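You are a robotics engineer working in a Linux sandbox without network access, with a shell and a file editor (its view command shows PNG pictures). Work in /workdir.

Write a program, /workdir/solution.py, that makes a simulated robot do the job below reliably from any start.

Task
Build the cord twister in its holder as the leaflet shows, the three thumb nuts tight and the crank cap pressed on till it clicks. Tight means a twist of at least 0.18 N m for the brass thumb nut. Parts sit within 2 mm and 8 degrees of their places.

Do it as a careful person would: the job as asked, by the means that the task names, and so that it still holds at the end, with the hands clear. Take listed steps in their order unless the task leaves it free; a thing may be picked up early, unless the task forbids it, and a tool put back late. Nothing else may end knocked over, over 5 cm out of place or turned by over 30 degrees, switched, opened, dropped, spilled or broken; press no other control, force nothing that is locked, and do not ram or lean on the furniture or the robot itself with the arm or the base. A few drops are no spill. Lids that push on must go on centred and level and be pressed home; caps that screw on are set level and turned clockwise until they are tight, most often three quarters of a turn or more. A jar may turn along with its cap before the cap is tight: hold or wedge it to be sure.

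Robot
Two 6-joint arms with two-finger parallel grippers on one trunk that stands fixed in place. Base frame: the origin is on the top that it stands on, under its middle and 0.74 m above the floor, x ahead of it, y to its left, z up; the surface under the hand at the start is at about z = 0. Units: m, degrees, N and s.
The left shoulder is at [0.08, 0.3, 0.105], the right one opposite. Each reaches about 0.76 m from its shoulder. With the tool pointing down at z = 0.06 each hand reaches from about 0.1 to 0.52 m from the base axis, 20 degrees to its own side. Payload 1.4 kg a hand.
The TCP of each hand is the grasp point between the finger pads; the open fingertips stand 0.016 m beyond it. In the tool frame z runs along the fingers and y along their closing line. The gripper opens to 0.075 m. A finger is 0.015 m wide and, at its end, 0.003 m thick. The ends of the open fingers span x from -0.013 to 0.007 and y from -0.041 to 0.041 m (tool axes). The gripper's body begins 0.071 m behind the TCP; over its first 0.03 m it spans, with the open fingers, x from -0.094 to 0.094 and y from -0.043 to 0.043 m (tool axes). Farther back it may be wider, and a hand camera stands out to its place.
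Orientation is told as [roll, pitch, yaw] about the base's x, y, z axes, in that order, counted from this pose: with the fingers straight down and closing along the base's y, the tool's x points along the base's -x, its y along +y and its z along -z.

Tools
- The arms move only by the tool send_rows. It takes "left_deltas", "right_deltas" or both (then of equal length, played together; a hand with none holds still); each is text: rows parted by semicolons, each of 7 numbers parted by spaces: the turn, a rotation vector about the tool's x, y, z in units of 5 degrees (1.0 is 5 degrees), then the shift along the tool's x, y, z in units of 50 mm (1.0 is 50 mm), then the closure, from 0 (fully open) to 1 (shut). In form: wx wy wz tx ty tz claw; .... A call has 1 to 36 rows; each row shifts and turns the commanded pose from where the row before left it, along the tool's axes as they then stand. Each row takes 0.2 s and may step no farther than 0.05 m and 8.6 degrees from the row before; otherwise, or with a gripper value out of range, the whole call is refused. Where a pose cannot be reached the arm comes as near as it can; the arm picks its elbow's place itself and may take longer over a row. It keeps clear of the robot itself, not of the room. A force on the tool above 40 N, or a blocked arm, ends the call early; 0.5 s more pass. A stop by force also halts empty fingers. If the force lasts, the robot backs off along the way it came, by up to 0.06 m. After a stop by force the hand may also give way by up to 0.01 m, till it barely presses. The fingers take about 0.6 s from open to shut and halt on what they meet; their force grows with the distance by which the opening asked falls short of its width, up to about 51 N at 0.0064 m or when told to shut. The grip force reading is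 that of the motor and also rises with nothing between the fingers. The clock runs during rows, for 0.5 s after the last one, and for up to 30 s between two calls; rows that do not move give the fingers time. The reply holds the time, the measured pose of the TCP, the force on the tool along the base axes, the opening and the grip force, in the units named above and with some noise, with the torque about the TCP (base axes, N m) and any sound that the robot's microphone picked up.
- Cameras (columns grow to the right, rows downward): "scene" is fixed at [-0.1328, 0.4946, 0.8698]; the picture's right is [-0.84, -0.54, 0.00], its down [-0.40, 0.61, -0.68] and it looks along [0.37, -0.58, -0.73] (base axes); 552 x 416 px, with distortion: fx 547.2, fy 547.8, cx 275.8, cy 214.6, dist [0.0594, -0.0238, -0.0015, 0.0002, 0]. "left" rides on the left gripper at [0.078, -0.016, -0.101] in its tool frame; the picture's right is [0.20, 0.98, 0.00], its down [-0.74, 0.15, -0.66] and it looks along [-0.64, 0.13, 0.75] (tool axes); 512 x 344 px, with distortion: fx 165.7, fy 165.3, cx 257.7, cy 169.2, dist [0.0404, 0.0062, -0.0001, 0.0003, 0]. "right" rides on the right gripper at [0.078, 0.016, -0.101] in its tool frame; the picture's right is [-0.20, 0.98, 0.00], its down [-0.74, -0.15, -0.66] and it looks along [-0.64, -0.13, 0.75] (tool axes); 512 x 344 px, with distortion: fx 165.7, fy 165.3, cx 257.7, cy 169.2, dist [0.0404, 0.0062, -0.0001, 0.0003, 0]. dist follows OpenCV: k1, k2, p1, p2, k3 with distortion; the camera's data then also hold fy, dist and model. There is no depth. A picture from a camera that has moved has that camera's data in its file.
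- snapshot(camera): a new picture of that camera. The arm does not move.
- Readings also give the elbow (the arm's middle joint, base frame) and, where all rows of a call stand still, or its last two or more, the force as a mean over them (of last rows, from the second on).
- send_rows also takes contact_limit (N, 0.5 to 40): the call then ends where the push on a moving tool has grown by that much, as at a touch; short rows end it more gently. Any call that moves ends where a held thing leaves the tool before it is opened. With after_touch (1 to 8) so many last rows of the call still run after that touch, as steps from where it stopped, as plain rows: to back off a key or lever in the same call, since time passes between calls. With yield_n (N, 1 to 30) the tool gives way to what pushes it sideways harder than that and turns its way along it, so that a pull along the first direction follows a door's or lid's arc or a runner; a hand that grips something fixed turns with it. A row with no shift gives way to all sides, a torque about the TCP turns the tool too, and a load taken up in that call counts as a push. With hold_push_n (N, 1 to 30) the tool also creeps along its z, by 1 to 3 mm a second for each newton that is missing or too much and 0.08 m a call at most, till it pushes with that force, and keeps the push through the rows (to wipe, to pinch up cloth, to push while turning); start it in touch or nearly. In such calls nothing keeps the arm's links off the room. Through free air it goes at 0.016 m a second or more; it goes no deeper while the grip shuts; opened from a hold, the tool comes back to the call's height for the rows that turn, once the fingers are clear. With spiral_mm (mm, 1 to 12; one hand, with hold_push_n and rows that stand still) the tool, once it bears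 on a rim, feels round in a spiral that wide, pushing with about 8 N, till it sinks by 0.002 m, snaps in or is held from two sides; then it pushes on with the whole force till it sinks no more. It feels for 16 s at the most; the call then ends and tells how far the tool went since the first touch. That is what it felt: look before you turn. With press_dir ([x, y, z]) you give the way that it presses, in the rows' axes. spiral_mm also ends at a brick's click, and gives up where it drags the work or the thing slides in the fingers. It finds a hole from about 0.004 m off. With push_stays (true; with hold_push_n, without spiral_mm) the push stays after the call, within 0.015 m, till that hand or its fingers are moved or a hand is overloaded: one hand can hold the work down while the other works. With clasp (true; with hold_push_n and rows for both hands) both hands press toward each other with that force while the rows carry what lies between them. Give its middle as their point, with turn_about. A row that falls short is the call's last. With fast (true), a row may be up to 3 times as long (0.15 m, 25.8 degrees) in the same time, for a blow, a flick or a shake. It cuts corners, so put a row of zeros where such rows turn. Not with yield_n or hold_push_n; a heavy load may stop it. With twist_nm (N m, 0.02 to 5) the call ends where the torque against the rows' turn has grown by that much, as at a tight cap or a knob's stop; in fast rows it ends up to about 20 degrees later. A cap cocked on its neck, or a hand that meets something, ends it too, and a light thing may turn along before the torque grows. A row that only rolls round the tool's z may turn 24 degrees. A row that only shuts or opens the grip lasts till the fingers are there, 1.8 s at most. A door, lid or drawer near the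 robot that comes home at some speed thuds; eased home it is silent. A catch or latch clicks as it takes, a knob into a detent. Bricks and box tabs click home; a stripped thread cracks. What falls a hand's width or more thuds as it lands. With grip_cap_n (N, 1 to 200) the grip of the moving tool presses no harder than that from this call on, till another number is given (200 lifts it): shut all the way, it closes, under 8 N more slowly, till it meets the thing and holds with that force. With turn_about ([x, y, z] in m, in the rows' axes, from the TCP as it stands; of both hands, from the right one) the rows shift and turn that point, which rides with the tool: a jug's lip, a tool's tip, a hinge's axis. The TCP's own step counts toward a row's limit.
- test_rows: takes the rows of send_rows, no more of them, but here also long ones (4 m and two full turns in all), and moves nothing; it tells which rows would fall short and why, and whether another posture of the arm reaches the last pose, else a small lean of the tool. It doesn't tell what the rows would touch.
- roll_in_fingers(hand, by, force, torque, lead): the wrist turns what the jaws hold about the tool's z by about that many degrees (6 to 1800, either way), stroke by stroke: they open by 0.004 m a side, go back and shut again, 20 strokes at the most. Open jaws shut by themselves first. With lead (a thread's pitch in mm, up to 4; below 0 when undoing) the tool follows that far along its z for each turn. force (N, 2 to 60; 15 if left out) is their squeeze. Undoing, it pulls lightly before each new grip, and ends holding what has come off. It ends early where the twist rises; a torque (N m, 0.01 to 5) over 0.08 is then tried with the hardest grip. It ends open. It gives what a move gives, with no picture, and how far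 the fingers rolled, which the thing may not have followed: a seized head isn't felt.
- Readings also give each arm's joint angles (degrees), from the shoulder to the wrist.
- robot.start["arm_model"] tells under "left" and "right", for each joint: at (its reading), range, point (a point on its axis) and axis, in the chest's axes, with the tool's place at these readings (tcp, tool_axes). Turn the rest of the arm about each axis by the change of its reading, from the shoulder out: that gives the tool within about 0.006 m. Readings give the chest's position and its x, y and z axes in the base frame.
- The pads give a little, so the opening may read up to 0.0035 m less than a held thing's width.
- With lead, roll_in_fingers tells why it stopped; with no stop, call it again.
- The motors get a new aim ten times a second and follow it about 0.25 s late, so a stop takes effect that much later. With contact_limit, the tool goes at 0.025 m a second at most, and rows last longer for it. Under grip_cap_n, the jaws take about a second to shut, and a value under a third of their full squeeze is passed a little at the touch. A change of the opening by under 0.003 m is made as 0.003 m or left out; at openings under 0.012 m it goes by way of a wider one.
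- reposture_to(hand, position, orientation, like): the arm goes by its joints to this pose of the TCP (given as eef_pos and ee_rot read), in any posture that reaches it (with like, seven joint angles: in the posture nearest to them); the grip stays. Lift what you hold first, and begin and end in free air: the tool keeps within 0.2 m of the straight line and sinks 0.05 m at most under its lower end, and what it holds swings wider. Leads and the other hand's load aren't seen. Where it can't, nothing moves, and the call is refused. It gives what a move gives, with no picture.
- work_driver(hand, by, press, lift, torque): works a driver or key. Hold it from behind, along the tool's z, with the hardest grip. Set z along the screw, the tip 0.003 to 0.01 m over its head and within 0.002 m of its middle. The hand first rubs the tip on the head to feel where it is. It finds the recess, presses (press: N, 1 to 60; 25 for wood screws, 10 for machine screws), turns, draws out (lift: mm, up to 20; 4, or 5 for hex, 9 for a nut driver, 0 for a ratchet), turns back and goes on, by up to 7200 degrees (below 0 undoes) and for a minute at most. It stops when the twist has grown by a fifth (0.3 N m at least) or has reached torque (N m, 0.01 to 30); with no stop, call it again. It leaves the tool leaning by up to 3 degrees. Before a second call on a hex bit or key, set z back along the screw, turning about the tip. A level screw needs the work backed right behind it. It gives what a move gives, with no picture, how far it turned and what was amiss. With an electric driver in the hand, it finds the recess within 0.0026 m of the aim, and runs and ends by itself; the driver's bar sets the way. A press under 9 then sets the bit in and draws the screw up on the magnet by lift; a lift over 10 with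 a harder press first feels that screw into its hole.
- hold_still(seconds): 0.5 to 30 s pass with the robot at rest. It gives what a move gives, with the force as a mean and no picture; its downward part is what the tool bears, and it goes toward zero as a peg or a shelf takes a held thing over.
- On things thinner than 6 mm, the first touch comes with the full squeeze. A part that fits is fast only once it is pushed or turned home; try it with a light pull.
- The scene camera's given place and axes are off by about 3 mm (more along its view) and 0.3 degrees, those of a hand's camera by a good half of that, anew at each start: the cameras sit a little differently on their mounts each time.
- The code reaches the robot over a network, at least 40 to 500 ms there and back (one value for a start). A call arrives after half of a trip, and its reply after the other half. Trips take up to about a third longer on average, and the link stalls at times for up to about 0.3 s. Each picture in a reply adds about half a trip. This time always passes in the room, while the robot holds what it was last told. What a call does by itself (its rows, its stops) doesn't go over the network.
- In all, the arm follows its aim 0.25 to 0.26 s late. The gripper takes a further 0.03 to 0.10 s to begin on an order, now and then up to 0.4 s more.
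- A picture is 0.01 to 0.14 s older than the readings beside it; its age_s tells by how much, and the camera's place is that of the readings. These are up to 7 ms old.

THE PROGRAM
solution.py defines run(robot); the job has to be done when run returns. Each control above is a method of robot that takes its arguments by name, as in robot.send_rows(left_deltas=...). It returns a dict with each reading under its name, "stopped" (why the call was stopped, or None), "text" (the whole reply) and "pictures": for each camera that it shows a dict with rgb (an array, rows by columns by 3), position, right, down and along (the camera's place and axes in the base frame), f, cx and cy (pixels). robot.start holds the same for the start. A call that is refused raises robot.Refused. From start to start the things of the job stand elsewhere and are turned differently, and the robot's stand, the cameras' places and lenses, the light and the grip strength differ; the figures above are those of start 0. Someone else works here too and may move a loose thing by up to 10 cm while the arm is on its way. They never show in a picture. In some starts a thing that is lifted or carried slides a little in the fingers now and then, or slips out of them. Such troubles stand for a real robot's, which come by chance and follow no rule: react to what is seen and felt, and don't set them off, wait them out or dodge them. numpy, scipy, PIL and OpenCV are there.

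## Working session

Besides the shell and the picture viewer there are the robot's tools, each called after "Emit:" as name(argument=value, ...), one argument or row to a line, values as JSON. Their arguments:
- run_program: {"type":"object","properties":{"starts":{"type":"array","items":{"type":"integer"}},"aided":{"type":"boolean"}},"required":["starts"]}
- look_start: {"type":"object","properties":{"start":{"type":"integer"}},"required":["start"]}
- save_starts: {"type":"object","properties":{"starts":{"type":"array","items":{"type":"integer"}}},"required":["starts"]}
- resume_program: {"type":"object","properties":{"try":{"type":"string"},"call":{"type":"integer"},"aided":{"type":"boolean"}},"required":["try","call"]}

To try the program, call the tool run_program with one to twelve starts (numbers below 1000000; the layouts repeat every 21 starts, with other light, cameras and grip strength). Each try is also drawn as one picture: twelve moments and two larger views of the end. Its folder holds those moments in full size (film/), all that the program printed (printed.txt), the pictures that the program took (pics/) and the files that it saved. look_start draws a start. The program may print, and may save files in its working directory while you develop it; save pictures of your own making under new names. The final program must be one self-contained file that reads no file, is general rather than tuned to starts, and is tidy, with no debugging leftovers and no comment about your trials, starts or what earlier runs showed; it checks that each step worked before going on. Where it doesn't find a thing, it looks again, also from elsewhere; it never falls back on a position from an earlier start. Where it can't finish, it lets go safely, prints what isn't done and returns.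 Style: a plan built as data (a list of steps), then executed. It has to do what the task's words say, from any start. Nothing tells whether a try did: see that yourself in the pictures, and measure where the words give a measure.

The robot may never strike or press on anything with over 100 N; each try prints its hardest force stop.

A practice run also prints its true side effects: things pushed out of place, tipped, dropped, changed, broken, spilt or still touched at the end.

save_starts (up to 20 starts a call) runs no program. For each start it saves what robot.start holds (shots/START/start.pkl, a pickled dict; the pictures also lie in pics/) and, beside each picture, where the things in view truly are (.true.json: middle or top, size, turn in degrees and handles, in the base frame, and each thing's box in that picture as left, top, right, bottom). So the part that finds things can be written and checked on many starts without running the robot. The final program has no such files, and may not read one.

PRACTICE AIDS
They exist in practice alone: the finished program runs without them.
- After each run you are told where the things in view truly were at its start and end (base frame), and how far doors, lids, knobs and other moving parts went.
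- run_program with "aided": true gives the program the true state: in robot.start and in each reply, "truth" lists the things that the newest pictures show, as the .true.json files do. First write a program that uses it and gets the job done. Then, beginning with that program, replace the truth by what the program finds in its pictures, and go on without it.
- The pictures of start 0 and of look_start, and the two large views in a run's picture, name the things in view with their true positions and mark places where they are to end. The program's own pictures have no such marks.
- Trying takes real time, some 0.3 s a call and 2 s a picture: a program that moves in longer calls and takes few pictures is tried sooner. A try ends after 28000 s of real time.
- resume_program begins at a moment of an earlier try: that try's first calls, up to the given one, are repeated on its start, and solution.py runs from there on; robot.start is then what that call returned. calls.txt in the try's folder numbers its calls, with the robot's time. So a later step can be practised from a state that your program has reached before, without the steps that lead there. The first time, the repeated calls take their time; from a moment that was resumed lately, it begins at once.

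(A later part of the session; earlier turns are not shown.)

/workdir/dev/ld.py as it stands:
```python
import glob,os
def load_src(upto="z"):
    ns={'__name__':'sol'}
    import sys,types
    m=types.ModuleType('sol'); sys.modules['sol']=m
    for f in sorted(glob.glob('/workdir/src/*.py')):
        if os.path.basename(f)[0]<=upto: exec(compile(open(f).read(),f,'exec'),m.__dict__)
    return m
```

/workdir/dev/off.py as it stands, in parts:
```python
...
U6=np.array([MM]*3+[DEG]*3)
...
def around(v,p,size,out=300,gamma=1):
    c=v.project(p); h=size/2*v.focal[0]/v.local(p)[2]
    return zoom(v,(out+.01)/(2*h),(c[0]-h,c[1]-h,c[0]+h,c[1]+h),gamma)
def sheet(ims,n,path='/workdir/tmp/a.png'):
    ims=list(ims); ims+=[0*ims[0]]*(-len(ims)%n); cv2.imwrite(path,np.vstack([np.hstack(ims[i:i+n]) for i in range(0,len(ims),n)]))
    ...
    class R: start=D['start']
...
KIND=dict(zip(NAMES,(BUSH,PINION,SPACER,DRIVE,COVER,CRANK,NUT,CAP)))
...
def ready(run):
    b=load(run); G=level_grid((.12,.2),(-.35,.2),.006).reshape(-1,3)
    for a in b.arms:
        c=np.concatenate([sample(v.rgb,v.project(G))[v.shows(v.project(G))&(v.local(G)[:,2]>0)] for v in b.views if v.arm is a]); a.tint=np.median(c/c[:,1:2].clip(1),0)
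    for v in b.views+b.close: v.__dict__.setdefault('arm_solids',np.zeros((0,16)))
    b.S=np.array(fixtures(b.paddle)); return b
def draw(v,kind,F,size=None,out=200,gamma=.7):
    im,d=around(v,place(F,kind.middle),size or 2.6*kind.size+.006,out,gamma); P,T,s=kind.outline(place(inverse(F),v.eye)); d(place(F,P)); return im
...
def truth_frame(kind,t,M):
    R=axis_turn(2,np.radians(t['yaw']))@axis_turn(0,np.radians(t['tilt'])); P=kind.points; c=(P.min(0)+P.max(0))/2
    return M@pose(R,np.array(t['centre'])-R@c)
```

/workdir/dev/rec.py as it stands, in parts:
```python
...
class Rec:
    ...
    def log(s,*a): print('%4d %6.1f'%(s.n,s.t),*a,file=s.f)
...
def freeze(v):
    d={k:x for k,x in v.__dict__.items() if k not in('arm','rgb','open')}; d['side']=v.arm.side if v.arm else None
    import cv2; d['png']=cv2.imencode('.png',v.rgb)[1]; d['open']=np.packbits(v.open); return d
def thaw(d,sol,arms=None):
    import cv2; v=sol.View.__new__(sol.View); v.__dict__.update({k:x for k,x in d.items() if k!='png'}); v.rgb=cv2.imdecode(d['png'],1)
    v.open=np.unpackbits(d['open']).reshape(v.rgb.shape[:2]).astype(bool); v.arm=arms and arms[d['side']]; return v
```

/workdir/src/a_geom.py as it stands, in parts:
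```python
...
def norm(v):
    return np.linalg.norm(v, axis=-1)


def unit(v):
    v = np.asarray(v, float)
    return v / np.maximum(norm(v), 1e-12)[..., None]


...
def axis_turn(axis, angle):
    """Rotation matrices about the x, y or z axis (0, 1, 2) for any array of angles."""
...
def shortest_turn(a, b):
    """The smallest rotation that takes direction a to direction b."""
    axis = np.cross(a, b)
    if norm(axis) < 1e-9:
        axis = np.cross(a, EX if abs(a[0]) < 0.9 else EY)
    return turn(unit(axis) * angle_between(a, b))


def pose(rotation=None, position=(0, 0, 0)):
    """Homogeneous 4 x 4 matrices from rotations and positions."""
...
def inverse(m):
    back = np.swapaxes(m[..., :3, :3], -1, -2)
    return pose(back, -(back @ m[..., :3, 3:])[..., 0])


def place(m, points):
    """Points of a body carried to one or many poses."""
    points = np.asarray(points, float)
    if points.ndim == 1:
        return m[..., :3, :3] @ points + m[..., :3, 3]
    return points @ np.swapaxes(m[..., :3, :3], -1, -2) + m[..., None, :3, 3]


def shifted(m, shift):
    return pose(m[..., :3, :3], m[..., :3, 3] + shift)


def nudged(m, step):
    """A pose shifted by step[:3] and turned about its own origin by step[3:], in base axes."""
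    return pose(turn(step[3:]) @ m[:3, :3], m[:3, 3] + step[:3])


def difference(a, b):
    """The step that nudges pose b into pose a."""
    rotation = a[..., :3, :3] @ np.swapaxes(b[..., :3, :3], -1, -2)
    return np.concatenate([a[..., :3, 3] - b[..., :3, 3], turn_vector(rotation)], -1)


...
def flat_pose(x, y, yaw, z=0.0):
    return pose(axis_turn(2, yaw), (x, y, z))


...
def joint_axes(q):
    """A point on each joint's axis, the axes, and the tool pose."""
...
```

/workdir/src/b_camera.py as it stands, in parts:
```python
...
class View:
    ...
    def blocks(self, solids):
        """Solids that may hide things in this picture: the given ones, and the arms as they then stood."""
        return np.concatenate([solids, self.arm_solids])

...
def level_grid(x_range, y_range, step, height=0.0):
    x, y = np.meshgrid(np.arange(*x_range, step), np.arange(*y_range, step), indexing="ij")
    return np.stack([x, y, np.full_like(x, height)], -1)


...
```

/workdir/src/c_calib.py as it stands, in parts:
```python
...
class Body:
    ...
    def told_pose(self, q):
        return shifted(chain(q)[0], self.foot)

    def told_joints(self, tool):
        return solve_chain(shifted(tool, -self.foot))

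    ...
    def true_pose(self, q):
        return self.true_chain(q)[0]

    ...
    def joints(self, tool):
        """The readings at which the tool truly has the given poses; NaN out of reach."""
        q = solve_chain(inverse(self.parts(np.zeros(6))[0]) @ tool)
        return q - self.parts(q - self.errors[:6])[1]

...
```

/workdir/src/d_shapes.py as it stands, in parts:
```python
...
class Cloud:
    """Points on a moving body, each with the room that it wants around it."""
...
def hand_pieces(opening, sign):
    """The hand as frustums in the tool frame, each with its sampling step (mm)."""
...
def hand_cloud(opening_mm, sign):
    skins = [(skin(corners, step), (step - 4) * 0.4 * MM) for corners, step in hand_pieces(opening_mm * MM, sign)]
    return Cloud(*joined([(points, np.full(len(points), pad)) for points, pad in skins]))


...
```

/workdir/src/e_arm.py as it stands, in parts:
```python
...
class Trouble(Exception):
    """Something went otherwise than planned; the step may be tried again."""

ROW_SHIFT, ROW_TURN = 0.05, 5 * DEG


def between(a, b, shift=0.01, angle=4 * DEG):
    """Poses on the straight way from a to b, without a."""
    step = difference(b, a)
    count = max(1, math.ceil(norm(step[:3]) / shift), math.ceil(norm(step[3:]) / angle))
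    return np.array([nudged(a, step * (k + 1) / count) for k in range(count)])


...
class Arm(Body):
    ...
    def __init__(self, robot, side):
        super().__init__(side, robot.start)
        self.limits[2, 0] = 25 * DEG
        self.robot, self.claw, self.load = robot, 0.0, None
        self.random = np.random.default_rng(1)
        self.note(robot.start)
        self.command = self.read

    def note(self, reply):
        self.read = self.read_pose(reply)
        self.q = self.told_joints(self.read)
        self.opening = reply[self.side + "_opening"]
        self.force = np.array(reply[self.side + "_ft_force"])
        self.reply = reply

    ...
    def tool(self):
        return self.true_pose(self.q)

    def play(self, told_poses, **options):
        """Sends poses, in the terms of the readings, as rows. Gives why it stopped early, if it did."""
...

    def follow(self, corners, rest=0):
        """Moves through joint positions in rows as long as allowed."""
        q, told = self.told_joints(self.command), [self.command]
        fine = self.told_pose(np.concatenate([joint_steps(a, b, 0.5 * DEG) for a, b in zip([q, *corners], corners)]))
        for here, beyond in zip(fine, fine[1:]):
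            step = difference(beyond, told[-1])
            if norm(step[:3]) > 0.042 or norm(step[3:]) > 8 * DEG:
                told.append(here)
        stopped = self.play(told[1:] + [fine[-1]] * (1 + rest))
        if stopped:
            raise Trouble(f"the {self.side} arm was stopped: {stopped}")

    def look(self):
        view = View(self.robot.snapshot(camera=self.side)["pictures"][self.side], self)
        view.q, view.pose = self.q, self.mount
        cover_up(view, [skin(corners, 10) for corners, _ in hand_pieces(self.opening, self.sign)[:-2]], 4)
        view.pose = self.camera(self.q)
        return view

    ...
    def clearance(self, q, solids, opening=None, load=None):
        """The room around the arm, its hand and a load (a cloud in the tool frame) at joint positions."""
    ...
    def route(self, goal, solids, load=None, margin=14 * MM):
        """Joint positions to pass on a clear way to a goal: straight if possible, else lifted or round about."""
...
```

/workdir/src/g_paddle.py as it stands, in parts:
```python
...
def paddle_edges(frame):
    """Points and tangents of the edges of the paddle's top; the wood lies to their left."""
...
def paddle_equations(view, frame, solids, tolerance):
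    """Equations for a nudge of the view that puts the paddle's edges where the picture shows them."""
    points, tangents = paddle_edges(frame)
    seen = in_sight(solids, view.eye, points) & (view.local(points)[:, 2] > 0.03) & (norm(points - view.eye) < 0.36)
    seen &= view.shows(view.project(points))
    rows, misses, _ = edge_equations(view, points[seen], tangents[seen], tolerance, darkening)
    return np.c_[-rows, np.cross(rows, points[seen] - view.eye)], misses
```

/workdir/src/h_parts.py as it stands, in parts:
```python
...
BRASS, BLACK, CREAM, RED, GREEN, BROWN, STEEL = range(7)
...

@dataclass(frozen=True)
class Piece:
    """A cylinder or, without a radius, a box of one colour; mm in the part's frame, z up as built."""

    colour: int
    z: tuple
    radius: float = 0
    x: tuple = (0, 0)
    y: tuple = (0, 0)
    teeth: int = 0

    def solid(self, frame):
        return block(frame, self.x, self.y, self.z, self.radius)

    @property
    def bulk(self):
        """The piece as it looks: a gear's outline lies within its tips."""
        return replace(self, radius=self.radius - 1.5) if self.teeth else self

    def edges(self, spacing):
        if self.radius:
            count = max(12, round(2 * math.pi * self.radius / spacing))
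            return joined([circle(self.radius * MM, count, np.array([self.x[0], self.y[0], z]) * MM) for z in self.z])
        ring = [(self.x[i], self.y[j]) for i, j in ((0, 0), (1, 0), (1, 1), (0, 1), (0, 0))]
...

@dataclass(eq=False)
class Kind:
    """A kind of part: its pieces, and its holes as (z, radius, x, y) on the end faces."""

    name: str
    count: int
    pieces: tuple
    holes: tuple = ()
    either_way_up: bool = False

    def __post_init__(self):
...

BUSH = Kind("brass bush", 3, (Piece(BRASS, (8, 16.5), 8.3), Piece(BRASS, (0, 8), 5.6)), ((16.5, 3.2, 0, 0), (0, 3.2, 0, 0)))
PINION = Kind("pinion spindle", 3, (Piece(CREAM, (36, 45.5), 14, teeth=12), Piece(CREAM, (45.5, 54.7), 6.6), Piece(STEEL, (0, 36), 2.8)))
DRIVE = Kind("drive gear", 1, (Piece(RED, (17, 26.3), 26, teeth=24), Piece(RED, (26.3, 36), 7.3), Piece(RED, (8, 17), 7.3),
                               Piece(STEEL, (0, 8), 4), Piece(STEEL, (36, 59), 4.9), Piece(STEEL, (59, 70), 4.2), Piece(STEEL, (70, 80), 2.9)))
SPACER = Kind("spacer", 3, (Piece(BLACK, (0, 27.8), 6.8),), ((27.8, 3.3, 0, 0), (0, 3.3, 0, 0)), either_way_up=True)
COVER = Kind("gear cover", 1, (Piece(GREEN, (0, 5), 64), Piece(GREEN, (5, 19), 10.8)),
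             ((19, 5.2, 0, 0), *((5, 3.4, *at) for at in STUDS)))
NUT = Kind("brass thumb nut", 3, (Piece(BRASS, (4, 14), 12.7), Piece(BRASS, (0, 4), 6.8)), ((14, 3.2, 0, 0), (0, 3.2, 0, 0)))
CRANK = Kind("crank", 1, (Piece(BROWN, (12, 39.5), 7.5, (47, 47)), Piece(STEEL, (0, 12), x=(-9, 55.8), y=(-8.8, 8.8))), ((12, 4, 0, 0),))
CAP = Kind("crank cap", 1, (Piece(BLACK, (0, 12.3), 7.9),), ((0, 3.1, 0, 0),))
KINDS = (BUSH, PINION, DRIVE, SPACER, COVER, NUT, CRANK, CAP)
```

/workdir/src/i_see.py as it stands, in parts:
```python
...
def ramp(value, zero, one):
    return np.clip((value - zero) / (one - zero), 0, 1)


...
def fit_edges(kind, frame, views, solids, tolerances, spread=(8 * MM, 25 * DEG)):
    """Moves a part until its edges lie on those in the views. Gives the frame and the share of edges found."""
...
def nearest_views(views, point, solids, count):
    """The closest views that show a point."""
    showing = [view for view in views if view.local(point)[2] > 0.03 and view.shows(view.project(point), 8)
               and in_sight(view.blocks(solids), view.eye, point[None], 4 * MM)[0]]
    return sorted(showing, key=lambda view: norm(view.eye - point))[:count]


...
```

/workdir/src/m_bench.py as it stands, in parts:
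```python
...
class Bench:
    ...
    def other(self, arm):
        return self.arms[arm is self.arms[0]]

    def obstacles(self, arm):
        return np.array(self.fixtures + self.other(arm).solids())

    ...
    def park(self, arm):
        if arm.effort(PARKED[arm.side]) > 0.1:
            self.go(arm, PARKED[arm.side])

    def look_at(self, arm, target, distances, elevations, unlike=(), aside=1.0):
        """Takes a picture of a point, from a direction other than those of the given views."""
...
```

```bash
cd /workdir; export OMP_NUM_THREADS=1 OPENBLAS_NUM_THREADS=1; python - <<'E'
s=open('src/h_parts.py').read()
s=s.replace('''@dataclass(eq=False)
class Kind:
    """A kind of part: its pieces, and its holes as (z, radius, x, y) on the end faces."""

    name: str
    count: int
    pieces: tuple
    holes: tuple = ()
    either_way_up: bool = False
''','''@dataclass(frozen=True)
class Grip:
    """An upright stretch of a part that fingers can pinch (mm); a flat one only along the part's y."""

    width: float
    z: tuple
    x: float = 0
    flat: bool = False
    dislike: float = 0


@dataclass(eq=False)
class Kind:
    """A kind of part: its pieces, its holes as (z, radius, x, y) on the end faces, and where to hold it."""

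    name: str
    count: int
    pieces: tuple
    holes: tuple = ()
    grips: tuple = ()
    either_way_up: bool = False
    round: bool = True
''')
i=s.index('BUSH = Kind(')
s=s[:i]+'''BUSH = Kind("brass bush", 3, (Piece(BRASS, (8, 16.5), 8.3), Piece(BRASS, (0, 8), 5.6)),
            ((16.5, 3.2, 0, 0), (0, 3.2, 0, 0)), (Grip(17, (8, 16.5)),))
PINION = Kind("pinion spindle", 3, (Piece(CREAM, (36, 45.5), 14, teeth=12), Piece(CREAM, (45.5, 54.7), 6.6), Piece(STEEL, (0, 36), 2.8)),
              (), (Grip(28, (36, 45.5)), Grip(13.5, (45.5, 54.7), dislike=0.5)))
DRIVE = Kind("drive gear", 1, (Piece(RED, (17, 26.3), 26, teeth=24), Piece(RED, (26.3, 36), 7.3), Piece(RED, (8, 17), 7.3),
                               Piece(STEEL, (0, 8), 4), Piece(STEEL, (36, 59), 4.9), Piece(STEEL, (59, 70), 4.2), Piece(STEEL, (70, 80), 2.9)),
             (), (Grip(10, (36, 59)),))
SPACER = Kind("spacer", 3, (Piece(BLACK, (0, 27.8), 6.8),), ((27.8, 3.3, 0, 0), (0, 3.3, 0, 0)), (Grip(14, (8, 28)),), either_way_up=True)
COVER = Kind("gear cover", 1, (Piece(GREEN, (0, 5), 64), Piece(GREEN, (5, 19), 10.8)),
             ((19, 5.2, 0, 0), *((5, 3.4, *at) for at in STUDS)), (Grip(22, (5, 19)),), round=False)
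NUT = Kind("brass thumb nut", 3, (Piece(BRASS, (4, 14), 12.7), Piece(BRASS, (0, 4), 6.8)),
           ((14, 3.2, 0, 0), (0, 3.2, 0, 0)), (Grip(26, (4, 14)),))
CRANK = Kind("crank", 1, (Piece(BROWN, (12, 39.5), 7.5, (47, 47)), Piece(STEEL, (0, 12), x=(-9, 55.8), y=(-8.8, 8.8))), ((12, 4, 0, 0),),
             (Grip(18, (0, 12), 14, flat=True), Grip(18, (0, 12), 24, flat=True, dislike=0.3), Grip(15, (14, 39), 47, dislike=6)), round=False)
CAP = Kind("crank cap", 1, (Piece(BLACK, (0, 12.3), 7.9),), ((0, 3.1, 0, 0),), (Grip(16, (0, 12.3)),))
KINDS = (BUSH, PINION, DRIVE, SPACER, COVER, NUT, CRANK, CAP)


@dataclass(eq=False)
class Part:
    kind: Kind
    frame: np.ndarray
    seated: bool = False

    @property
    def solids(self):
        return self.kind.solids(self.frame)

    @property
    def heart(self):
        return place(self.frame, self.kind.heart)
'''
open('src/h_parts.py','w').write(s)

s=open('src/e_arm.py').read()
s=s.replace('''    def look(self):
''','''    def glide(self, tool, stride=8 * MM, rest=0, **options):
        """Moves straight to a true pose. Gives why it stopped early, if it did."""
        q = self.joints(tool)
        if self.slack(q) < 0:
            raise Trouble(f"out of the {self.side} arm's reach")
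        goal = self.told_pose(q)
        return self.play([*between(self.command, goal, stride), *[goal] * rest], **options)

    def settle(self, tool, within=0.5 * MM, point=(0, 0, 0), tries=6):
        """Moves to a true pose and corrects for the joints' friction until a point of the tool is there."""
        self.glide(tool, rest=1)
        for _ in range(tries):
            miss = difference(tool, self.tool)
            if norm((place(tool, point) - place(self.tool, point)) * (1, 1, 0.6)) < within and norm(miss[3:]) < 0.7 * DEG:
                break
            self.command = nudged(self.command, -0.8 * miss)
            self.glide(tool)

    def set_jaws(self, opening, **options):
        self.claw = 1 - min(opening, OPEN) / OPEN
        return self.play([self.command], **options)

    def look(self):
''')
open('src/e_arm.py','w').write(s)
E
cat > src/k_plan.py <<'E'


# ---------------------------------------------------------------- choosing a grasp

APPROACH = 35 * MM
LET_GO = 6 * MM


@dataclass
class Move:
    """How one arm takes a part and where it brings it. The ways are offsets from the tool's poses."""

    arm: Arm
    part: Part
    grip: Grip
    opening: float
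    start: np.ndarray
    hand: np.ndarray
    goal: np.ndarray
    cost: float
    way_in: np.ndarray = None
    way_up: np.ndarray = None
    way_out: np.ndarray = None

    @property
    def load(self):
        return Cloud(place(inverse(self.hand), self.part.kind.points))


def grasps(kind, grip, frame, random, count):
    """Random ways to pinch a part: its frames, round parts spun to face the fingers; the tool in them; costs."""
    frames = np.tile(frame, (count, 1, 1))
    if kind.either_way_up:
        frames[::2] = frame @ pose(TOOL_DOWN, kind.height * UP)
    axis = frames[:, :3, 2]
    level = unit(np.cross(UP, axis) + 1e-6 * EX)
    spin = random.normal(0, 2 if abs(frame[2, 2]) > 0.8 else 0.2, count) * ~np.full(count, grip.flat)
    closing = frames[:, :3, 1] if grip.flat else level * np.cos(spin)[:, None] + np.cross(axis, level) * np.sin(spin)[:, None]
    closing = unit(closing - axis * dot(closing, axis)[:, None]) * random.choice((-1, 1), (count, 1))
    down = unit(closing * closing[:, 2:] - UP)
    lean = np.radians(random.uniform(-62, 62, (count, 1)) * random.choice((0.1, 0.4, 1, 1, 1), (count, 1)))
    along = down * np.cos(lean) + np.cross(closing, down) * np.sin(lean)
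    stretch = place(frames, np.linspace((grip.x, 0, grip.z[0]), (grip.x, 0, grip.z[1]), 20) * MM)
    tcp = stretch[np.arange(count), random.integers(20, size=count)] - along * random.uniform(2, 15, (count, 1)) * MM
    tools = pose(np.stack([np.cross(closing, along), closing, along], -1), tcp)
    if kind.round:
        frames[:, :3, :3] = np.stack([np.cross(closing, axis), closing, axis], -1)
    x, _, z = np.moveaxis((stretch - tcp[:, None]) @ tools[:, :3, :3], -1, 0) / MM
    contact = ((z < 15) & (z > -8) & (x < 5.5) & (x > -5 - (16 - z) / 3)).mean(1) * np.ptp(grip.z)
    hands = inverse(frames) @ tools
    own = hand_cloud(round(grip.width + 3), 1).clearance(hands, kind.solids(WORLD))
    good = (contact > 3) & (own > 0.9 * MM)
    costs = grip.dislike + 0.3 * ramp(contact, 14, 7) + 4 * ramp(contact, 7.5, 3) ** 2
    return frames[good], hands[good], costs[good]


def tightness(room):
    """The cost of passing something closely."""
    return np.where(room > 0.6 * MM, 4 * ramp(room, 3.5 * MM, 0.6 * MM) ** 2 + 0.5 * ramp(room, 8 * MM, 0), np.inf)


def awkwardness(arm, tools):
    """The cost of tool poses for an arm: leaning, stretching and coming near the joints' limits."""
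    q = arm.joints(tools)
    slack = arm.slack(q)
    cost = 1.5 * ramp(slack, 9 * DEG, 2 * DEG) ** 2 + ramp(q[..., 2], 65 * DEG, 25 * DEG) + 0.6 * (1 + tools[..., 2, 2])
    return np.where(slack > 2 * DEG, cost + 0.2 * ramp(np.abs(q[..., 4]), 0, 60 * DEG), np.inf)


def clearest_way(arm, tool, ways, solids, opening, load=None):
    """Of straight ways from a tool pose, the one of least cost, and that cost."""
    shares = np.array([0.15, 0.3, 0.5, 0.75, 1])[:, None]
    q = arm.joints(shifted(tool, np.array(ways)[:, None] * shares))
    room = arm.clearance(np.nan_to_num(q), solids, opening).reshape(len(ways), -1)
    costs = tightness(room.min(1)) + 2 * ramp(room[:, -1], 12 * MM, 0) + np.where(arm.slack(q).min(1) > DEG, 0, np.inf)
    if load:
        room = load.clearance(shifted(tool, np.array([0 * UP, *ways])[:, None] * shares), solids).reshape(-1, len(shares))
        costs += 3 * ramp(room[1:].min(1), min(room[0, 0], 0), min(room[0, 0], 0) - 3 * MM) + ramp(room[1:, -1], 8 * MM, 0)
    return ways[costs.argmin()], costs.min()


def plan_moves(arms, part, goals, goal_costs, rise, solids, random, count=900):
    """Ways to bring a part to one of some goal frames from a height above it, best first."""
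    kind, offers = part.kind, []
    for grip in kind.grips:
        frames, hands, costs = grasps(kind, grip, part.frame, random, count)
        tools = frames @ hands
        openings = grip.width + np.array([14, 8, 5])
        rooms = np.array([tightness(hand_cloud(round(opening), 1).clearance(tools, solids)) for opening in openings]) + [[0], [0.6], [2]]
        costs = costs + rooms.min(0)
        for arm in arms:
            picking = costs + awkwardness(arm, tools) / 2
            which = np.flatnonzero(picking < np.inf)
            leans = goals[:, 2, :3] @ hands[which, :3, 2].T
            goal, k = np.nonzero(leans < -0.15)
            some = random.permutation(len(k))[:5000]
            goal, k = goal[some], which[k[some]]
            if not len(k):
                continue
            ends = goals[goal] @ hands[k]
            total = picking[k] + goal_costs[goal] + np.maximum(awkwardness(arm, ends), awkwardness(arm, shifted(ends, rise * UP)))
            some = np.argsort(total)[:min(1200, np.isfinite(total).sum())]
            cloud = hand_cloud(round(grip.width + LET_GO / MM), arm.sign)
            total = total[some] + tightness(cloud.clearance(ends[some], solids))
            for i in np.argsort(total)[:min(40, np.isfinite(total).sum())]:
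                j = k[some[i]]
                offers.append(Move(arm, part, grip, openings[rooms[:, j].argmin()] * MM, frames[j], hands[j], goals[goal[some[i]]], total[i]))
    moves = []
    for move in sorted(offers, key=lambda move: move.cost):
        if len(moves) > 5 and move.cost > min(other.cost for other in moves) - 0.3:
            break
        arm, pick, end, width = move.arm, move.start @ move.hand, move.goal @ move.hand, move.grip.width * MM
        backs = [[APPROACH * unit(share * UP - (1 - share) * tool[:3, 2]) for share in (0, 0.5, 1)] for tool in (pick, end)]
        with_part = [np.concatenate([solids, kind.solids(frame)]) for frame in (move.start, move.goal)]
        move.way_in, a = clearest_way(arm, pick, backs[0], with_part[0], move.opening)
        move.way_up, b = clearest_way(arm, pick, [0.7 * way for way in backs[0][::-1]], solids, width, move.load)
        move.way_out, c = clearest_way(arm, end, [share * way for share in (1, 0.6) for way in backs[1]], with_part[1], width + LET_GO)
        move.cost += (a + b + c + clearest_way(arm, end, [rise * UP], solids, width)[1]) / 2
        if move.cost < np.inf:
            moves.append(move)
    return sorted(moves, key=lambda move: move.cost)
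E
cat >> dev/off.py <<'E'
def truth_parts(b,truth=None):
    P=[]
    for t in truth or b.truth:
        if t['name'] in KIND and 'centre' in t:
            k=KIND[t['name']]; F=truth_frame(k,t,b.M)
            if k is COVER: F=F@flat_pose(0,0,90*DEG)
            P.append(Part(k,F))
    return P
SEATS={BUSH:[(*at,51) for at in BUSH_HOLES],PINION:[(*at,31.5) for at in BUSH_HOLES],DRIVE:[(0,0,51)],SPACER:[(*at,59) for at in STUDS],COVER:[(0,0,87)],NUT:[(*at,92) for at in STUDS],CRANK:[(0,0,110)],CAP:[(0,0,122)]}
RISE={BUSH:8,PINION:36,DRIVE:10,SPACER:47,COVER:44,NUT:14,CRANK:21,CAP:9}
def seat_goals(b,kind,i):
    n={COVER:3}.get(kind,24); return b.paddle@pose(axis_turn(2,np.arange(n)*2*np.pi/n),np.array(SEATS[kind][i])*MM)
E
cat > tmp/p1.py <<'E'
import sys;sys.path.insert(0,'dev')
from off import *
for run in sys.argv[1:]:
    b=ready('runs/'+run); P=truth_parts(b); rng=np.random.default_rng(0); o=[]; t0=time.process_time()
    for kind in KINDS:
        for i,p in enumerate([p for p in P if p.kind is kind][:3]):
            S=np.array(list(b.S)+[s for q in P if q is not p for s in q.solids]); G=seat_goals(b,kind,i)
            M=plan_moves(b.arms,p,G,np.zeros(len(G)),(RISE[kind]+10)*MM,S,rng); tilt=np.degrees(np.arccos(p.frame[2,2]))
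            if M:
                m=M[0]; ln=lambda T:np.degrees(np.arccos(-T[2,2])); o.append('%s%d:%s %.1f(%d,%d)'%(kind.name.split()[-1][:4],tilt,m.arm.side[0],m.cost,ln(m.start@m.hand),ln(m.goal@m.hand)))
            else: o.append('%s%d:NONE@%s'%(kind.name.split()[-1][:4],tilt,(p.heart[:2]/MM).round().astype(int)))
            p.frame=G[0]
    print(run,'y%.2f'%b.paddle[1,3],'%.0fs'%(time.process_time()-t0),*o)
E
python tmp/p1.py 008_start2 008_start10 007_start0
```

```text
008_start2 y-0.06 19s bush0:l 5.9(3,3) bush0:r 5.1(1,1) bush0:r 4.5(4,4) spin90:NONE@[456  87] spin90:NONE@[147 244] spin73:r 2.5(9,70) gear0:l 0.7(26,26) spac0:l 0.9(28,28) spac0:r 0.9(10,10) spac0:l 0.8(24,24) cove0:r 0.6(12,12) nut0:r 0.9(8,8) nut0:l 1.8(29,29) nut14:r 2.4(18,5) cran0:r 1.1(8,8) cap0:r 1.3(15,15)
008_start10 y-0.15 14s bush0:r 4.7(0,0) bush0:r 4.6(4,4) bush0:r 3.6(0,0) spin90:r 1.3(24,65) spin90:r 6.0(31,60) spin3:r 1.5(24,27) gear0:l 0.5(37,37) spac0:r 0.9(9,9) spac0:r 4.2(1,1) spac0:l 0.8(42,42) cove0:r 0.5(7,7) nut0:r 5.0(39,39) nut43:NONE@[ 241 -279] nut0:r 2.3(21,21) cran0:r 0.9(6,6) cap180:NONE@[ 289 -472]
007_start0 y-0.15 20s bush0:NONE@[423 164] bush0:l 6.5(8,8) bush0:r 6.9(1,1) spin90:r 1.3(23,66) spin73:r 1.2(20,52) spin73:r 1.2(8,67) gear0:r 0.5(35,35) spac0:l 0.8(41,41) spac0:r 0.9(7,7) spac0:r 0.9(5,5) cove0:r 0.6(11,11) nut0:r 0.9(6,6) nut0:r 0.8(2,2) nut0:l 1.3(41,41) cran0:r 1.3(40,40) cap89:r 6.2(27,63)
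```

```bash
cd /workdir; export OMP_NUM_THREADS=1 OPENBLAS_NUM_THREADS=1; cat > dev/exp.py <<'E'
"experiment helpers for resumed runs"
import sys;sys.path.insert(0,'/workdir/dev')
from off import *
def restore(robot,run,state=None):
    b=ready('/workdir/runs/'+run); r=Rec(robot); b.robot=r; b.r=r; b.parts=truth_parts(b); b.fixtures=list(b.S); b.rng=np.random.default_rng(0); b.pics=[]
    for a in b.arms: a.robot=r; a.note(robot.start); a.command=a.told_pose(PARKED[a.side])
    if state:
        D=pickle.load(open('/workdir/runs/'+state,'rb'))
        for p,(F,s) in zip(b.parts,D['parts']): p.frame=F; p.seated=s
        for a in b.arms: a.command,a.claw=D[a.side]
        b.extra=D.get('extra')
    b.skip=None
    b.obstacles=lambda arm:np.array(b.fixtures+b.other(arm).solids()+[s for p in b.parts if p is not b.skip for s in p.solids])
    return b
def save(b,name,extra=None):
    pickle.dump(dict(parts=[(p.frame,p.seated) for p in b.parts],extra=extra,**{a.side:(a.command,a.claw) for a in b.arms}),open(name+'.pkl','wb')); b.r.log('STATE',name,'call',b.r.n)
def look(b,arm):
    v=arm.look(); v.arm_solids=np.array(arm.solids()[:-5]+b.other(arm).solids()); b.pics.append(v); return v
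def still(b,part=None): return np.array(b.fixtures+[s for p in b.parts if p is not part for s in p.solids])
def realign(old,new,kind):
    if not kind.round: return new
    if new[:3,2]@old[:3,2]<0: new=new@pose(TOOL_DOWN,kind.height*UP)
    return pose(shortest_turn(old[:3,2],new[:3,2])@old[:3,:3],new[:3,3])
def fetch(b,m,**grip):
    a,p,k=m.arm,m.part,m.part.kind; b.park(b.other(a)); a.claw=1-m.opening/OPEN; pick=m.start@m.hand
    b.go(a,a.joints(shifted(pick,m.way_in)),rest=1); v=look(b,a); S=still(b,p)
    F,sc=fit_edges(k,p.frame,[v,v]+nearest_views(b.views,p.heart,S,2),S,(2,1.3,.8,.5),(3*MM,2*DEG)); F=realign(m.start,F,k)
    b.r.log('refit',k.name,difference(F,m.start)/U6,'%.2f'%sc); pick=F@m.hand
    a.glide(shifted(pick,.25*m.way_in),stride=12*MM); a.settle(pick,.8*MM); e=difference(a.tool,pick)/U6
    a.set_jaws(0,**grip); b.r.log('grip',e,'open %.1f'%(a.opening/MM),a.reply[a.side+'_finger_force'],'after',difference(a.tool,pick)/U6)
    H=inverse(a.tool)@F; H=pose(shortest_turn(H[:3,2],H[:3,2]*(1,0,1))@H[:3,:3],H[:3,3]); H[1,3]-=place(H,(m.grip.x*MM,0,np.mean(m.grip.z)*MM))[1]; m.hand=inverse(H)
    b.skip=p; a.glide(shifted(a.tool,m.way_up))
def hover(b,m,rise):
    a=m.arm; T=shifted(m.goal@m.hand,rise*UP); a.follow(a.route(a.joints(T),b.obstacles(a),m.load),1); a.settle(T,1*MM)
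def observe(b,m,at,el=(12,35)):
    o=b.other(m.arm); v=look(b,m.arm); b.look_at(o,at,(.11,.2),el,[v]); return [v,look(b,o)]
def inhand(b,m,V):
    a,k=m.arm,m.part.kind; F=a.tool@inverse(m.hand); R=np.kron(np.eye(2),a.tool[:3,:3]); hold=R@np.diag((np.array([3,.7,3,1.5,5,1.5])*U6)**-2)@R.T
    G,sc=fit_edges(k,F,V,still(b,m.part),(2.5,1.6,1,.7,.5),hold); G=realign(F,G,k); b.r.log('inhand',R.T@difference(G,F)/U6,'%.2f'%sc,'own only',R.T@difference(realign(F,fit_edges(k,F,V[:1],still(b,m.part),(2.5,1.6,1,.7,.5),hold)[0],k),F)/U6)
    m.hand=inverse(G)@a.tool
    for v in V: b.shots.append(draw(v,k,G,size=max(.07,2.4*k.size),out=300))
def where(b,m): return difference(m.arm.tool@inverse(m.hand),m.goal)/U6
def plan(b,p,i,rise,arms=None):
    G=seat_goals(b,p.kind,i); return plan_moves(arms or b.arms,p,G,np.zeros(len(G)),rise,still(b,p),b.rng)[0]
def release(b,m):
    a=m.arm; a.command=a.read; a.set_jaws(m.grip.width*MM+LET_GO); a.glide(shifted(a.tool,m.way_out)); a.command=a.read; m.part.frame=m.goal; m.part.seated=True; b.skip=None
def main(f):
    def run(robot):
        B=[]
        try: f(robot,B)
        except Exception: print(traceback.format_exc()[-900:])
        if B:
            b=B[0]; pickle.dump([freeze(v) for v in b.pics],open('pics.pkl','wb'))
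            if b.shots: sheet(b.shots,min(5,len(b.shots)),'shots.png')
    return run
def begin(robot,B,*a):
    b=restore(robot,*a); b.shots=[]; B.append(b); return b
E
cat > solution.py <<'E'
import sys;sys.path.insert(0,'/workdir/dev')
from exp import *
@main
def run(robot,B):
    b=begin(robot,B,'008_start2'); log=b.r.log
    p=[p for p in b.parts if p.kind is BUSH][1]; m=plan(b,p,0,20*MM); a=m.arm; log(a.side,m.cost,inverse(m.hand)[:3,3]/MM)
    fetch(b,m); hover(b,m,16*MM); V=observe(b,m,place(m.goal,(0,0,.014))); inhand(b,m,V); save(b,'s1',m.hand)
    tip=inverse(m.hand)[:3,3]
    for off in ((0,0),(.7,0),(0,.7),(-.7,0),(0,-.7),(1.4,0),(0,1.4),(-1.4,0),(0,-1.4),(2.5,0),(0,2.5)):
        T=shifted(m.goal@m.hand,np.array([*off,0])*MM); a.settle(shifted(T,10.5*MM*UP),.4*MM,tip); w0=where(b,m)
        s=a.glide(shifted(T,-3*MM*UP),stride=1.5*MM,rest=2); log(off,w0[:3],'->',where(b,m),a.force,s)
        a.glide(shifted(T,12*MM*UP),stride=3*MM)
    T=shifted(m.goal@m.hand,np.array([2,2,0])*MM); a.settle(shifted(T,10*MM*UP),.4*MM,tip)
    s=a.play([a.command]*3,hold_push_n=8,spiral_mm=5,press_dir=list(-a.read[2,:3])); log('spiral',where(b,m),a.force,s)
    a.play([a.command]); log(where(b,m),a.force)
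    release(b,m); v=look(b,b.other(a)); b.shots.append(draw(v,BUSH,m.goal,size=.07,out=300))
E
```

```text
(no output)
```

Emit:
resume_program(
  try="008_start2",
  call=74,
  aided=true,
)

```text
start 2: the program ran to its end; ended at 308 s after 126 calls; force stops 0; side effects: tw paddle is still touched; picture: runs/011_start2/film.png
truly, at the start (base frame, m): brass bush middle [0.32, 0.146, 0.012], turned -113.0 degrees; pinion spindle middle [0.448, 0.11, 0.018], turned 29.0 degrees; spacer middle [0.476, -0.025, 0.014], turned -23.0 degrees; brass bush middle [0.199, 0.054, 0.008], turned -68.0 degrees; pinion spindle middle [0.152, 0.237, 0.014], turned -67.0 degrees; spacer middle [0.313, -0.284, 0.022], turned 8.0 degrees; brass bush middle [0.099, 0.155, 0.008], turned 28.0 degrees; pinion spindle middle [0.187, 0.14, 0.01], turned -103.0 degrees; spacer middle [0.176, -0.072, 0.014], turned -165.0 degrees; drive gear middle [0.506, 0.25, 0.04], turned -95.0 degrees; gear cover middle [0.443, -0.25, 0.018], turned -90.0 degrees; twister crank middle [0.504, -0.114, 0.02], turned 99.0 degrees; brass thumb nut middle [0.121, -0.048, 0.007], turned -10.0 degrees; brass thumb nut middle [0.172, -0.198, 0.007], turned -43.0 degrees; brass thumb nut middle [0.307, -0.161, 0.009], turned 93.0 degrees; crank cap middle [0.329, -0.235, 0.015], turned 168.0 degrees
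truly, at the end (base frame, m): brass bush middle [0.32, 0.146, 0.012], turned -113.0 degrees; pinion spindle middle [0.448, 0.11, 0.018], turned 29.0 degrees; spacer middle [0.476, -0.025, 0.014], turned -23.0 degrees; brass bush middle [0.383, -0.056, 0.063], turned -109.0 degrees; pinion spindle middle [0.152, 0.237, 0.014], turned -67.0 degrees; spacer middle [0.313, -0.284, 0.022], turned 8.0 degrees; brass bush middle [0.099, 0.155, 0.008], turned 28.0 degrees; pinion spindle middle [0.187, 0.14, 0.01], turned -103.0 degrees; spacer middle [0.176, -0.072, 0.014], turned -165.0 degrees; drive gear middle [0.506, 0.25, 0.04], turned -95.0 degrees; gear cover middle [0.443, -0.25, 0.018], turned -90.0 degrees; twister crank middle [0.504, -0.114, 0.02], turned 99.0 degrees; brass thumb nut middle [0.121, -0.048, 0.007], turned -10.0 degrees; brass thumb nut middle [0.172, -0.198, 0.007], turned -43.0 degrees; brass thumb nut middle [0.307, -0.161, 0.009], turned 93.0 degrees; crank cap middle [0.329, -0.235, 0.015], turned 168.0 degrees
```

```bash
cd /workdir; d=$(ls -d runs/* | tail -1); echo $d; cut -c1-330 $d/out.txt | sed 's/  */ /g'; cp $d/shots.png tmp/a.png
```

```text
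runs/011_start2
 0 0.0 left 3.387547322810204 [-0.41 0. 26.85]
 2 151.6 refit brass bush [-0.87 0.04 -0.64 -0.39 0.62 -0. ] 0.61
 7 156.9 grip [ 0.15 -0.16 -0.8 0.04 -0.03 -0.1 ] open 15.6 53.9 after [ 0.59 0.18 -0.95 -0.01 0.25 0.12]
 20 170.8 inhand [ 2.25 -0.63 -2.21 -0.09 -2.38 -0. ] 0.58 own only [ 0.85 0.03 0.67 -0.11 -0.03 -0. ]
 20 170.8 STATE s1 call 20
 28 180.0 (0, 0) [-0.8 -0.94 11.8 ] -> [-0.35 -0.66 8.85 -0.97 -0.59 0.01] [ 0.2 -0.9 2.9] None
 37 190.4 (0.7, 0) [1.37 0.8 9.75] -> [ 1.98 -0.26 8.66 -0.67 -0.27 -0.23] [ 0.4 -1.3 4.1] None
 46 200.7 (0, 0.7) [-0.53 0.68 10.03] -> [-0.11 1.05 2.37 -0.25 -0.21 0.01] [ 2.4 -3. 3.1] None
 54 210.1 (-0.7, 0) [-0.55 -0.11 10.02] -> [ 0.96 1.27 2.15 0.19 -0.32 0.14] [-0.3 -0.7 3. ] None
 63 220.4 (0, -0.7) [-1.47 0.23 8.94] -> [-0.54 0.67 2.21 0.18 -0.31 -0.26] [ 1.6 -2.4 3.7] None
 72 230.6 (1.4, 0) [ 0.87 0.88 11.35] -> [ 1.95 -0.62 8.75 -0.86 -0.24 0.15] [ 0.7 -2.8 4.3] None
 77 237.6 (0, 1.4) [-0.26 1.44 10.16] -> [-0.14 1.22 2.27 -0.52 0.04 0.11] [ 2.2 -1. 1.9] None
 86 248.0 (-1.4, 0) [-1.96 -0.55 12.51] -> [-2.34 -1.2 9.49 -0.75 -0.56 0.03] [ 3. -4.8 5.4] None
 95 258.3 (0, -1.4) [ 0.56 -1.78 10.21] -> [ 1.17 -2.37 8.53 -0.97 -0.59 0.01] [ 1.2 -2.3 5.1] None
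 104 268.5 (2.5, 0) [ 2.34 0.52 10.26] -> [ 2.14 -0.01 8.58 -0.54 -0.36 -0.13] [ 1.1 -1.3 4. ] None
 113 278.9 (0, 2.5) [-1.82 2.93 10.83] -> [-0.67 0.51 2.04 -0.23 -0.3 -0.2 ] [ 2.7 -2.1 3.5] None
 122 304.6 ! send_rows {'hold_push_n': 8, 'spiral_mm': 5, 'press_dir': [np.float64(-0.11493715049286658), np.float64(-0.06756453739125239), np.float64(0.991072391262962)]} None ['the left tool went since the first touch: [0.0006, -0.0006, -0.0005]']
 122 304.6 spiral [ 1.83 -1.86 6.26 -0.96 -5.32 1.12] [ 2.2 -2.8 12.9] None
 123 305.4 [ 1.87 -1.74 5.98 -0.9 -5.19 1.04] [-1.4 0.5 10.9]
```

View /workdir/tmp/a.png

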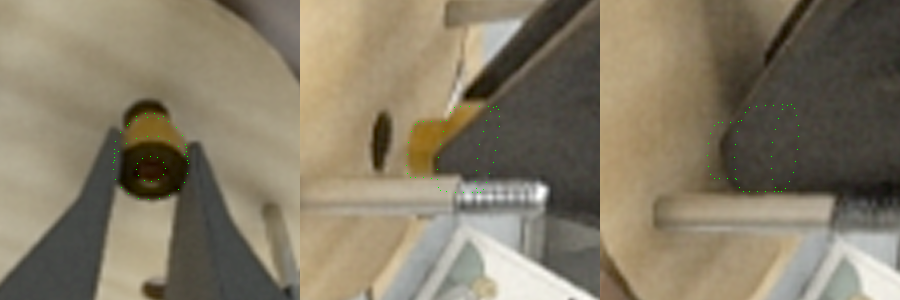

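```bash
cd /workdir; export OMP_NUM_THREADS=1 OPENBLAS_NUM_THREADS=1; cat > tmp/e1.py <<'E'
import sys;sys.path.insert(0,'dev')
from off import *
b=ready('runs/008_start2'); A={a.side:a for a in b.arms}; V=[thaw(d,sol,A) for d in pickle.load(open('runs/011_start2/pics.pkl','rb'))]
a=A['left']; print(a.errors[12:18]/U6,A['right'].errors[12:18]/U6); T=a.true_pose(V[1].q); ims=[]
for v,op in ((V[2],.0156),(V[1],.0156),(V[0],.031)):
    T=a.true_pose(V[1].q if v is V[2] else v.q)
    im,d=around(v,place(T,(0,0,.005)),.09,700,.7)
    for c,_ in hand_pieces(op,a.sign)[:4]+hand_pieces(op,a.sign)[6:10]:
        for i in(0,1):
            for j in(0,1): d(place(T,np.linspace(c[0,i,j],c[1,i,j],12)),(0,255,0),1)
    d(paddle_edges(b.paddle)[0],(0,0,255),1); ims.append(im)
sheet(ims[:2],2)
E
python tmp/e1.py
```

```text
[-1.47  0.19  3.89 -0.01 -0.06  0.  ] [-1.98 -0.7   2.48 -0.07  0.02  0.  ]
```

View /workdir/tmp/a.png

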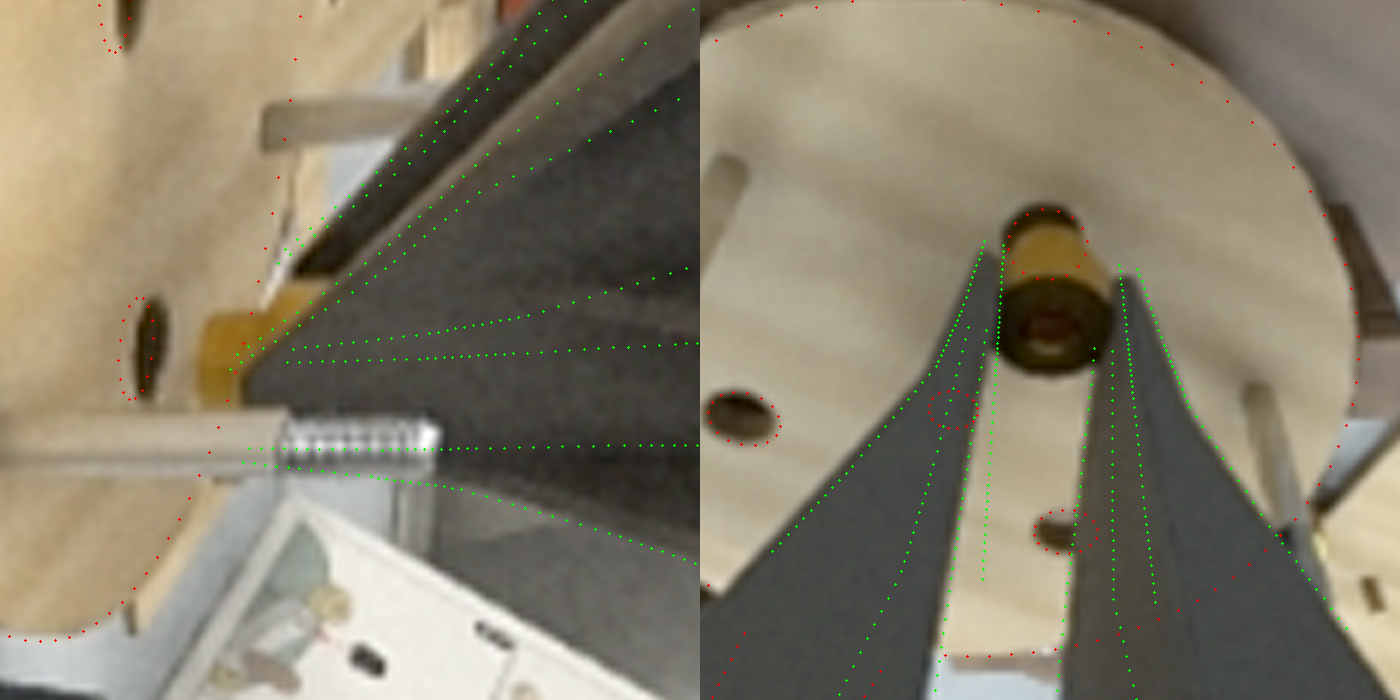

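```bash
cd /workdir; export OMP_NUM_THREADS=1 OPENBLAS_NUM_THREADS=1; python - <<'E'
s=open('src/e_arm.py').read()
i=s.index('    def glide('); j=s.index('    def set_jaws')
s=s[:i]+'''    def aim(self, tool, push=(0, 0, 0), point=(0, 0, 0), twist=0.0):
        """The pose to ask for so that the soft joints rest at a true pose while a point of the tool pushes and twists."""
        q = self.joints(shifted(tool, self.trim))
        points, axes, told = joint_axes(q)
        q = q + dot(axes, np.cross(place(told, point) - points, push) + twist * UP) / STIFFNESS
        if self.slack(q) < 0:
            raise Trouble(f"out of the {self.side} arm's reach")
        return self.told_pose(q)

    def glide(self, tool, stride=8 * MM, rest=0, **load):
        """Moves straight to a true pose."""
        goal = self.aim(tool, **load)
        self.move([*between(self.command, goal, stride), *[goal] * rest])

    def settle(self, tool, within=0.8 * MM, point=(0, 0, 0), tries=3):
        """Moves to a true pose and makes up for the joints' friction until a point of the tool is there."""
        self.glide(tool, rest=1)
        for _ in range(tries):
            miss = place(tool, point) - place(self.tool, point)
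            if norm(miss) < within:
                break
            self.trim = self.trim + 0.7 * miss
            self.glide(tool)

'''+s[j:]
s=s.replace('''        stopped = self.play(told[1:] + [fine[-1]] * (1 + rest))
        if stopped:
            raise Trouble(f"the {self.side} arm was stopped: {stopped}")
''','''        self.move(told[1:] + [fine[-1]] * (1 + rest))
        self.trim = np.zeros(3)
''')
s=s.replace('''    def follow(self''','''    def move(self, told_poses):
        stopped = self.play(told_poses)
        if stopped:
            raise Trouble(f"the {self.side} arm was stopped: {stopped}")

    def follow(self''')
s=s.replace("self.robot, self.claw, self.load = robot, 0.0, None","self.robot, self.claw, self.trim = robot, 0.0, np.zeros(3)")
s=s.replace("ROW_SHIFT, ROW_TURN = 0.05, 5 * DEG","ROW_SHIFT, ROW_TURN = 0.05, 5 * DEG\nSTIFFNESS = np.array([80.0, 80, 80, 10, 10, 10])")
open('src/e_arm.py','w').write(s)
s=open('src/g_paddle.py').read()
s+='''

def register(view, frame, solids):
    """Corrects where a view was taken from by the paddle's edges in it. Gives the correction as a motion."""
    told, hold = view.pose, np.diag(np.repeat((1.2 * MM, 0.3 * DEG), 3) ** -2.0)
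    for tolerance in (2, 1.3, 0.8, 0.5):
        rows, misses = paddle_equations(view, frame, solids, tolerance)
        view.pose = nudged(view.pose, np.linalg.solve(hold + rows.T @ rows, hold @ difference(told, view.pose) + rows.T @ misses))
    return view.pose @ inverse(told)
'''
open('src/g_paddle.py','w').write(s)
s=open('dev/exp.py').read()
s=s.replace("    a,k=m.arm,m.part.kind; F=a.tool@inverse(m.hand); R=","    a,k=m.arm,m.part.kind; C=[register(v,b.paddle,np.concatenate([v.blocks(still(b,m.part)),k.solids(a.tool@inverse(m.hand))])) for v in V]; b.r.log('reg',*[(place(c,m.goal[:3,3])-m.goal[:3,3])/MM for c in C])\n    F=C[0]@a.tool@inverse(m.hand); R=")
s=s.replace("b=B[0]; pickle","b=B[0]; pickle.dump(b.r.cmds,open('cmds.pkl','wb')); pickle")
s=s.replace("    b.skip=None\n    b.obs","""    b.skip=None; r.cmds=[]
    def spy(a):
        play=a.play
        def f(P,**o): s=play(P,**o); r.cmds.append((a.side,a.told_joints(a.command),a.q,np.r_[a.force,a.reply[a.side+'_ft_torque']],o,s)); return s
        a.play=f
    for a in b.arms: spy(a)
    b.obs""")
s=s.replace("a=m.arm; a.command=a.read; a.set_jaws(m.grip.width*MM+LET_GO); a.glide(shifted(a.tool,m.way_out)); a.command=a.read;","a=m.arm; a.trim=np.zeros(3); T=a.tool; a.glide(T); a.set_jaws(m.grip.width*MM+LET_GO); a.glide(shifted(T,m.way_out));")
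s+='''
def peck(b,m,mouth,force=2.5,n=10,need=2.0,reach=.9):
    a=m.arm; tip=inverse(m.hand)[:3,3]; G=level_grid((-3,3.1),(-3,3.1),.25).reshape(-1,3); prior=np.exp(-dot(G,G)/2/.8**2); T=m.goal@m.hand
    a.settle(shifted(T,(mouth+4)*MM*UP),1*MM,tip,2)
    for k in range(n):
        aim=G[ndimage.gaussian_filter(prior.reshape(25,25),2.5).argmax()]; at=shifted(T,(aim+mouth*UP)*MM)
        rows=[a.aim(shifted(at,z*MM*UP)) for z in ((4,4,2.6,1.3,0) if k else (2.6,1.3,0))]+[a.aim(at,-UP*force*s,tip) for s in (.33,.66,1,1)]
        a.move([*between(a.command,rows[0],4*MM),*rows[1:]]); w=where(b,m); b.r.log('peck',k,aim[:2],w-[0,0,mouth,0,0,0],a.force)
        if w[2]<mouth-need: return True
        prior*=1-.85*ramp(norm((G-w[:3])[:,:2]),reach+.4,reach-.4); a.trim=a.trim+.6*(aim-w[:3])*(1,1,0)*MM
    return False
def sink(b,m,force=3,z=0):
    a=m.arm; w=where(b,m); T=shifted(m.goal@m.hand,np.array([w[0],w[1],z])*MM); a.glide(T,stride=3*MM,rest=2,push=-UP*force,point=inverse(m.hand)[:3,3]); b.r.log('sink',force,where(b,m),a.force)
'''
open('dev/exp.py','w').write(s)
s=open('src/k_plan.py').read()
s=s.replace("4 * ramp(contact, 7.5, 3) ** 2","3 * ramp(contact, 6, 3) ** 2")
open('src/k_plan.py','w').write(s)
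E
cat > solution.py <<'E'
import sys;sys.path.insert(0,'/workdir/dev')
from exp import *
@main
def run(robot,B):
    b=begin(robot,B,'008_start2'); log=b.r.log
    for i,j in enumerate((1,0,2)):
        p=[p for p in b.parts if p.kind is BUSH][j]; m=plan(b,p,i,20*MM); a=m.arm; log(a.side,m.cost,inverse(m.hand)[:3,3]/MM,np.degrees(np.arccos(-m.hand[2,2])))
        fetch(b,m); hover(b,m,16*MM); V=observe(b,m,place(m.goal,(0,0,.012))); inhand(b,m,V)
        if peck(b,m,8):
            for f in (2,5,10,2): sink(b,m,f)
        release(b,m); v=look(b,b.other(a)); register(v,b.paddle,v.blocks(still(b))); b.shots.append(draw(v,BUSH,m.goal,size=.07,out=300))
        b.park(b.other(a))
    b.park(a); save(b,'s1')
E
```

```text
(no output)
```

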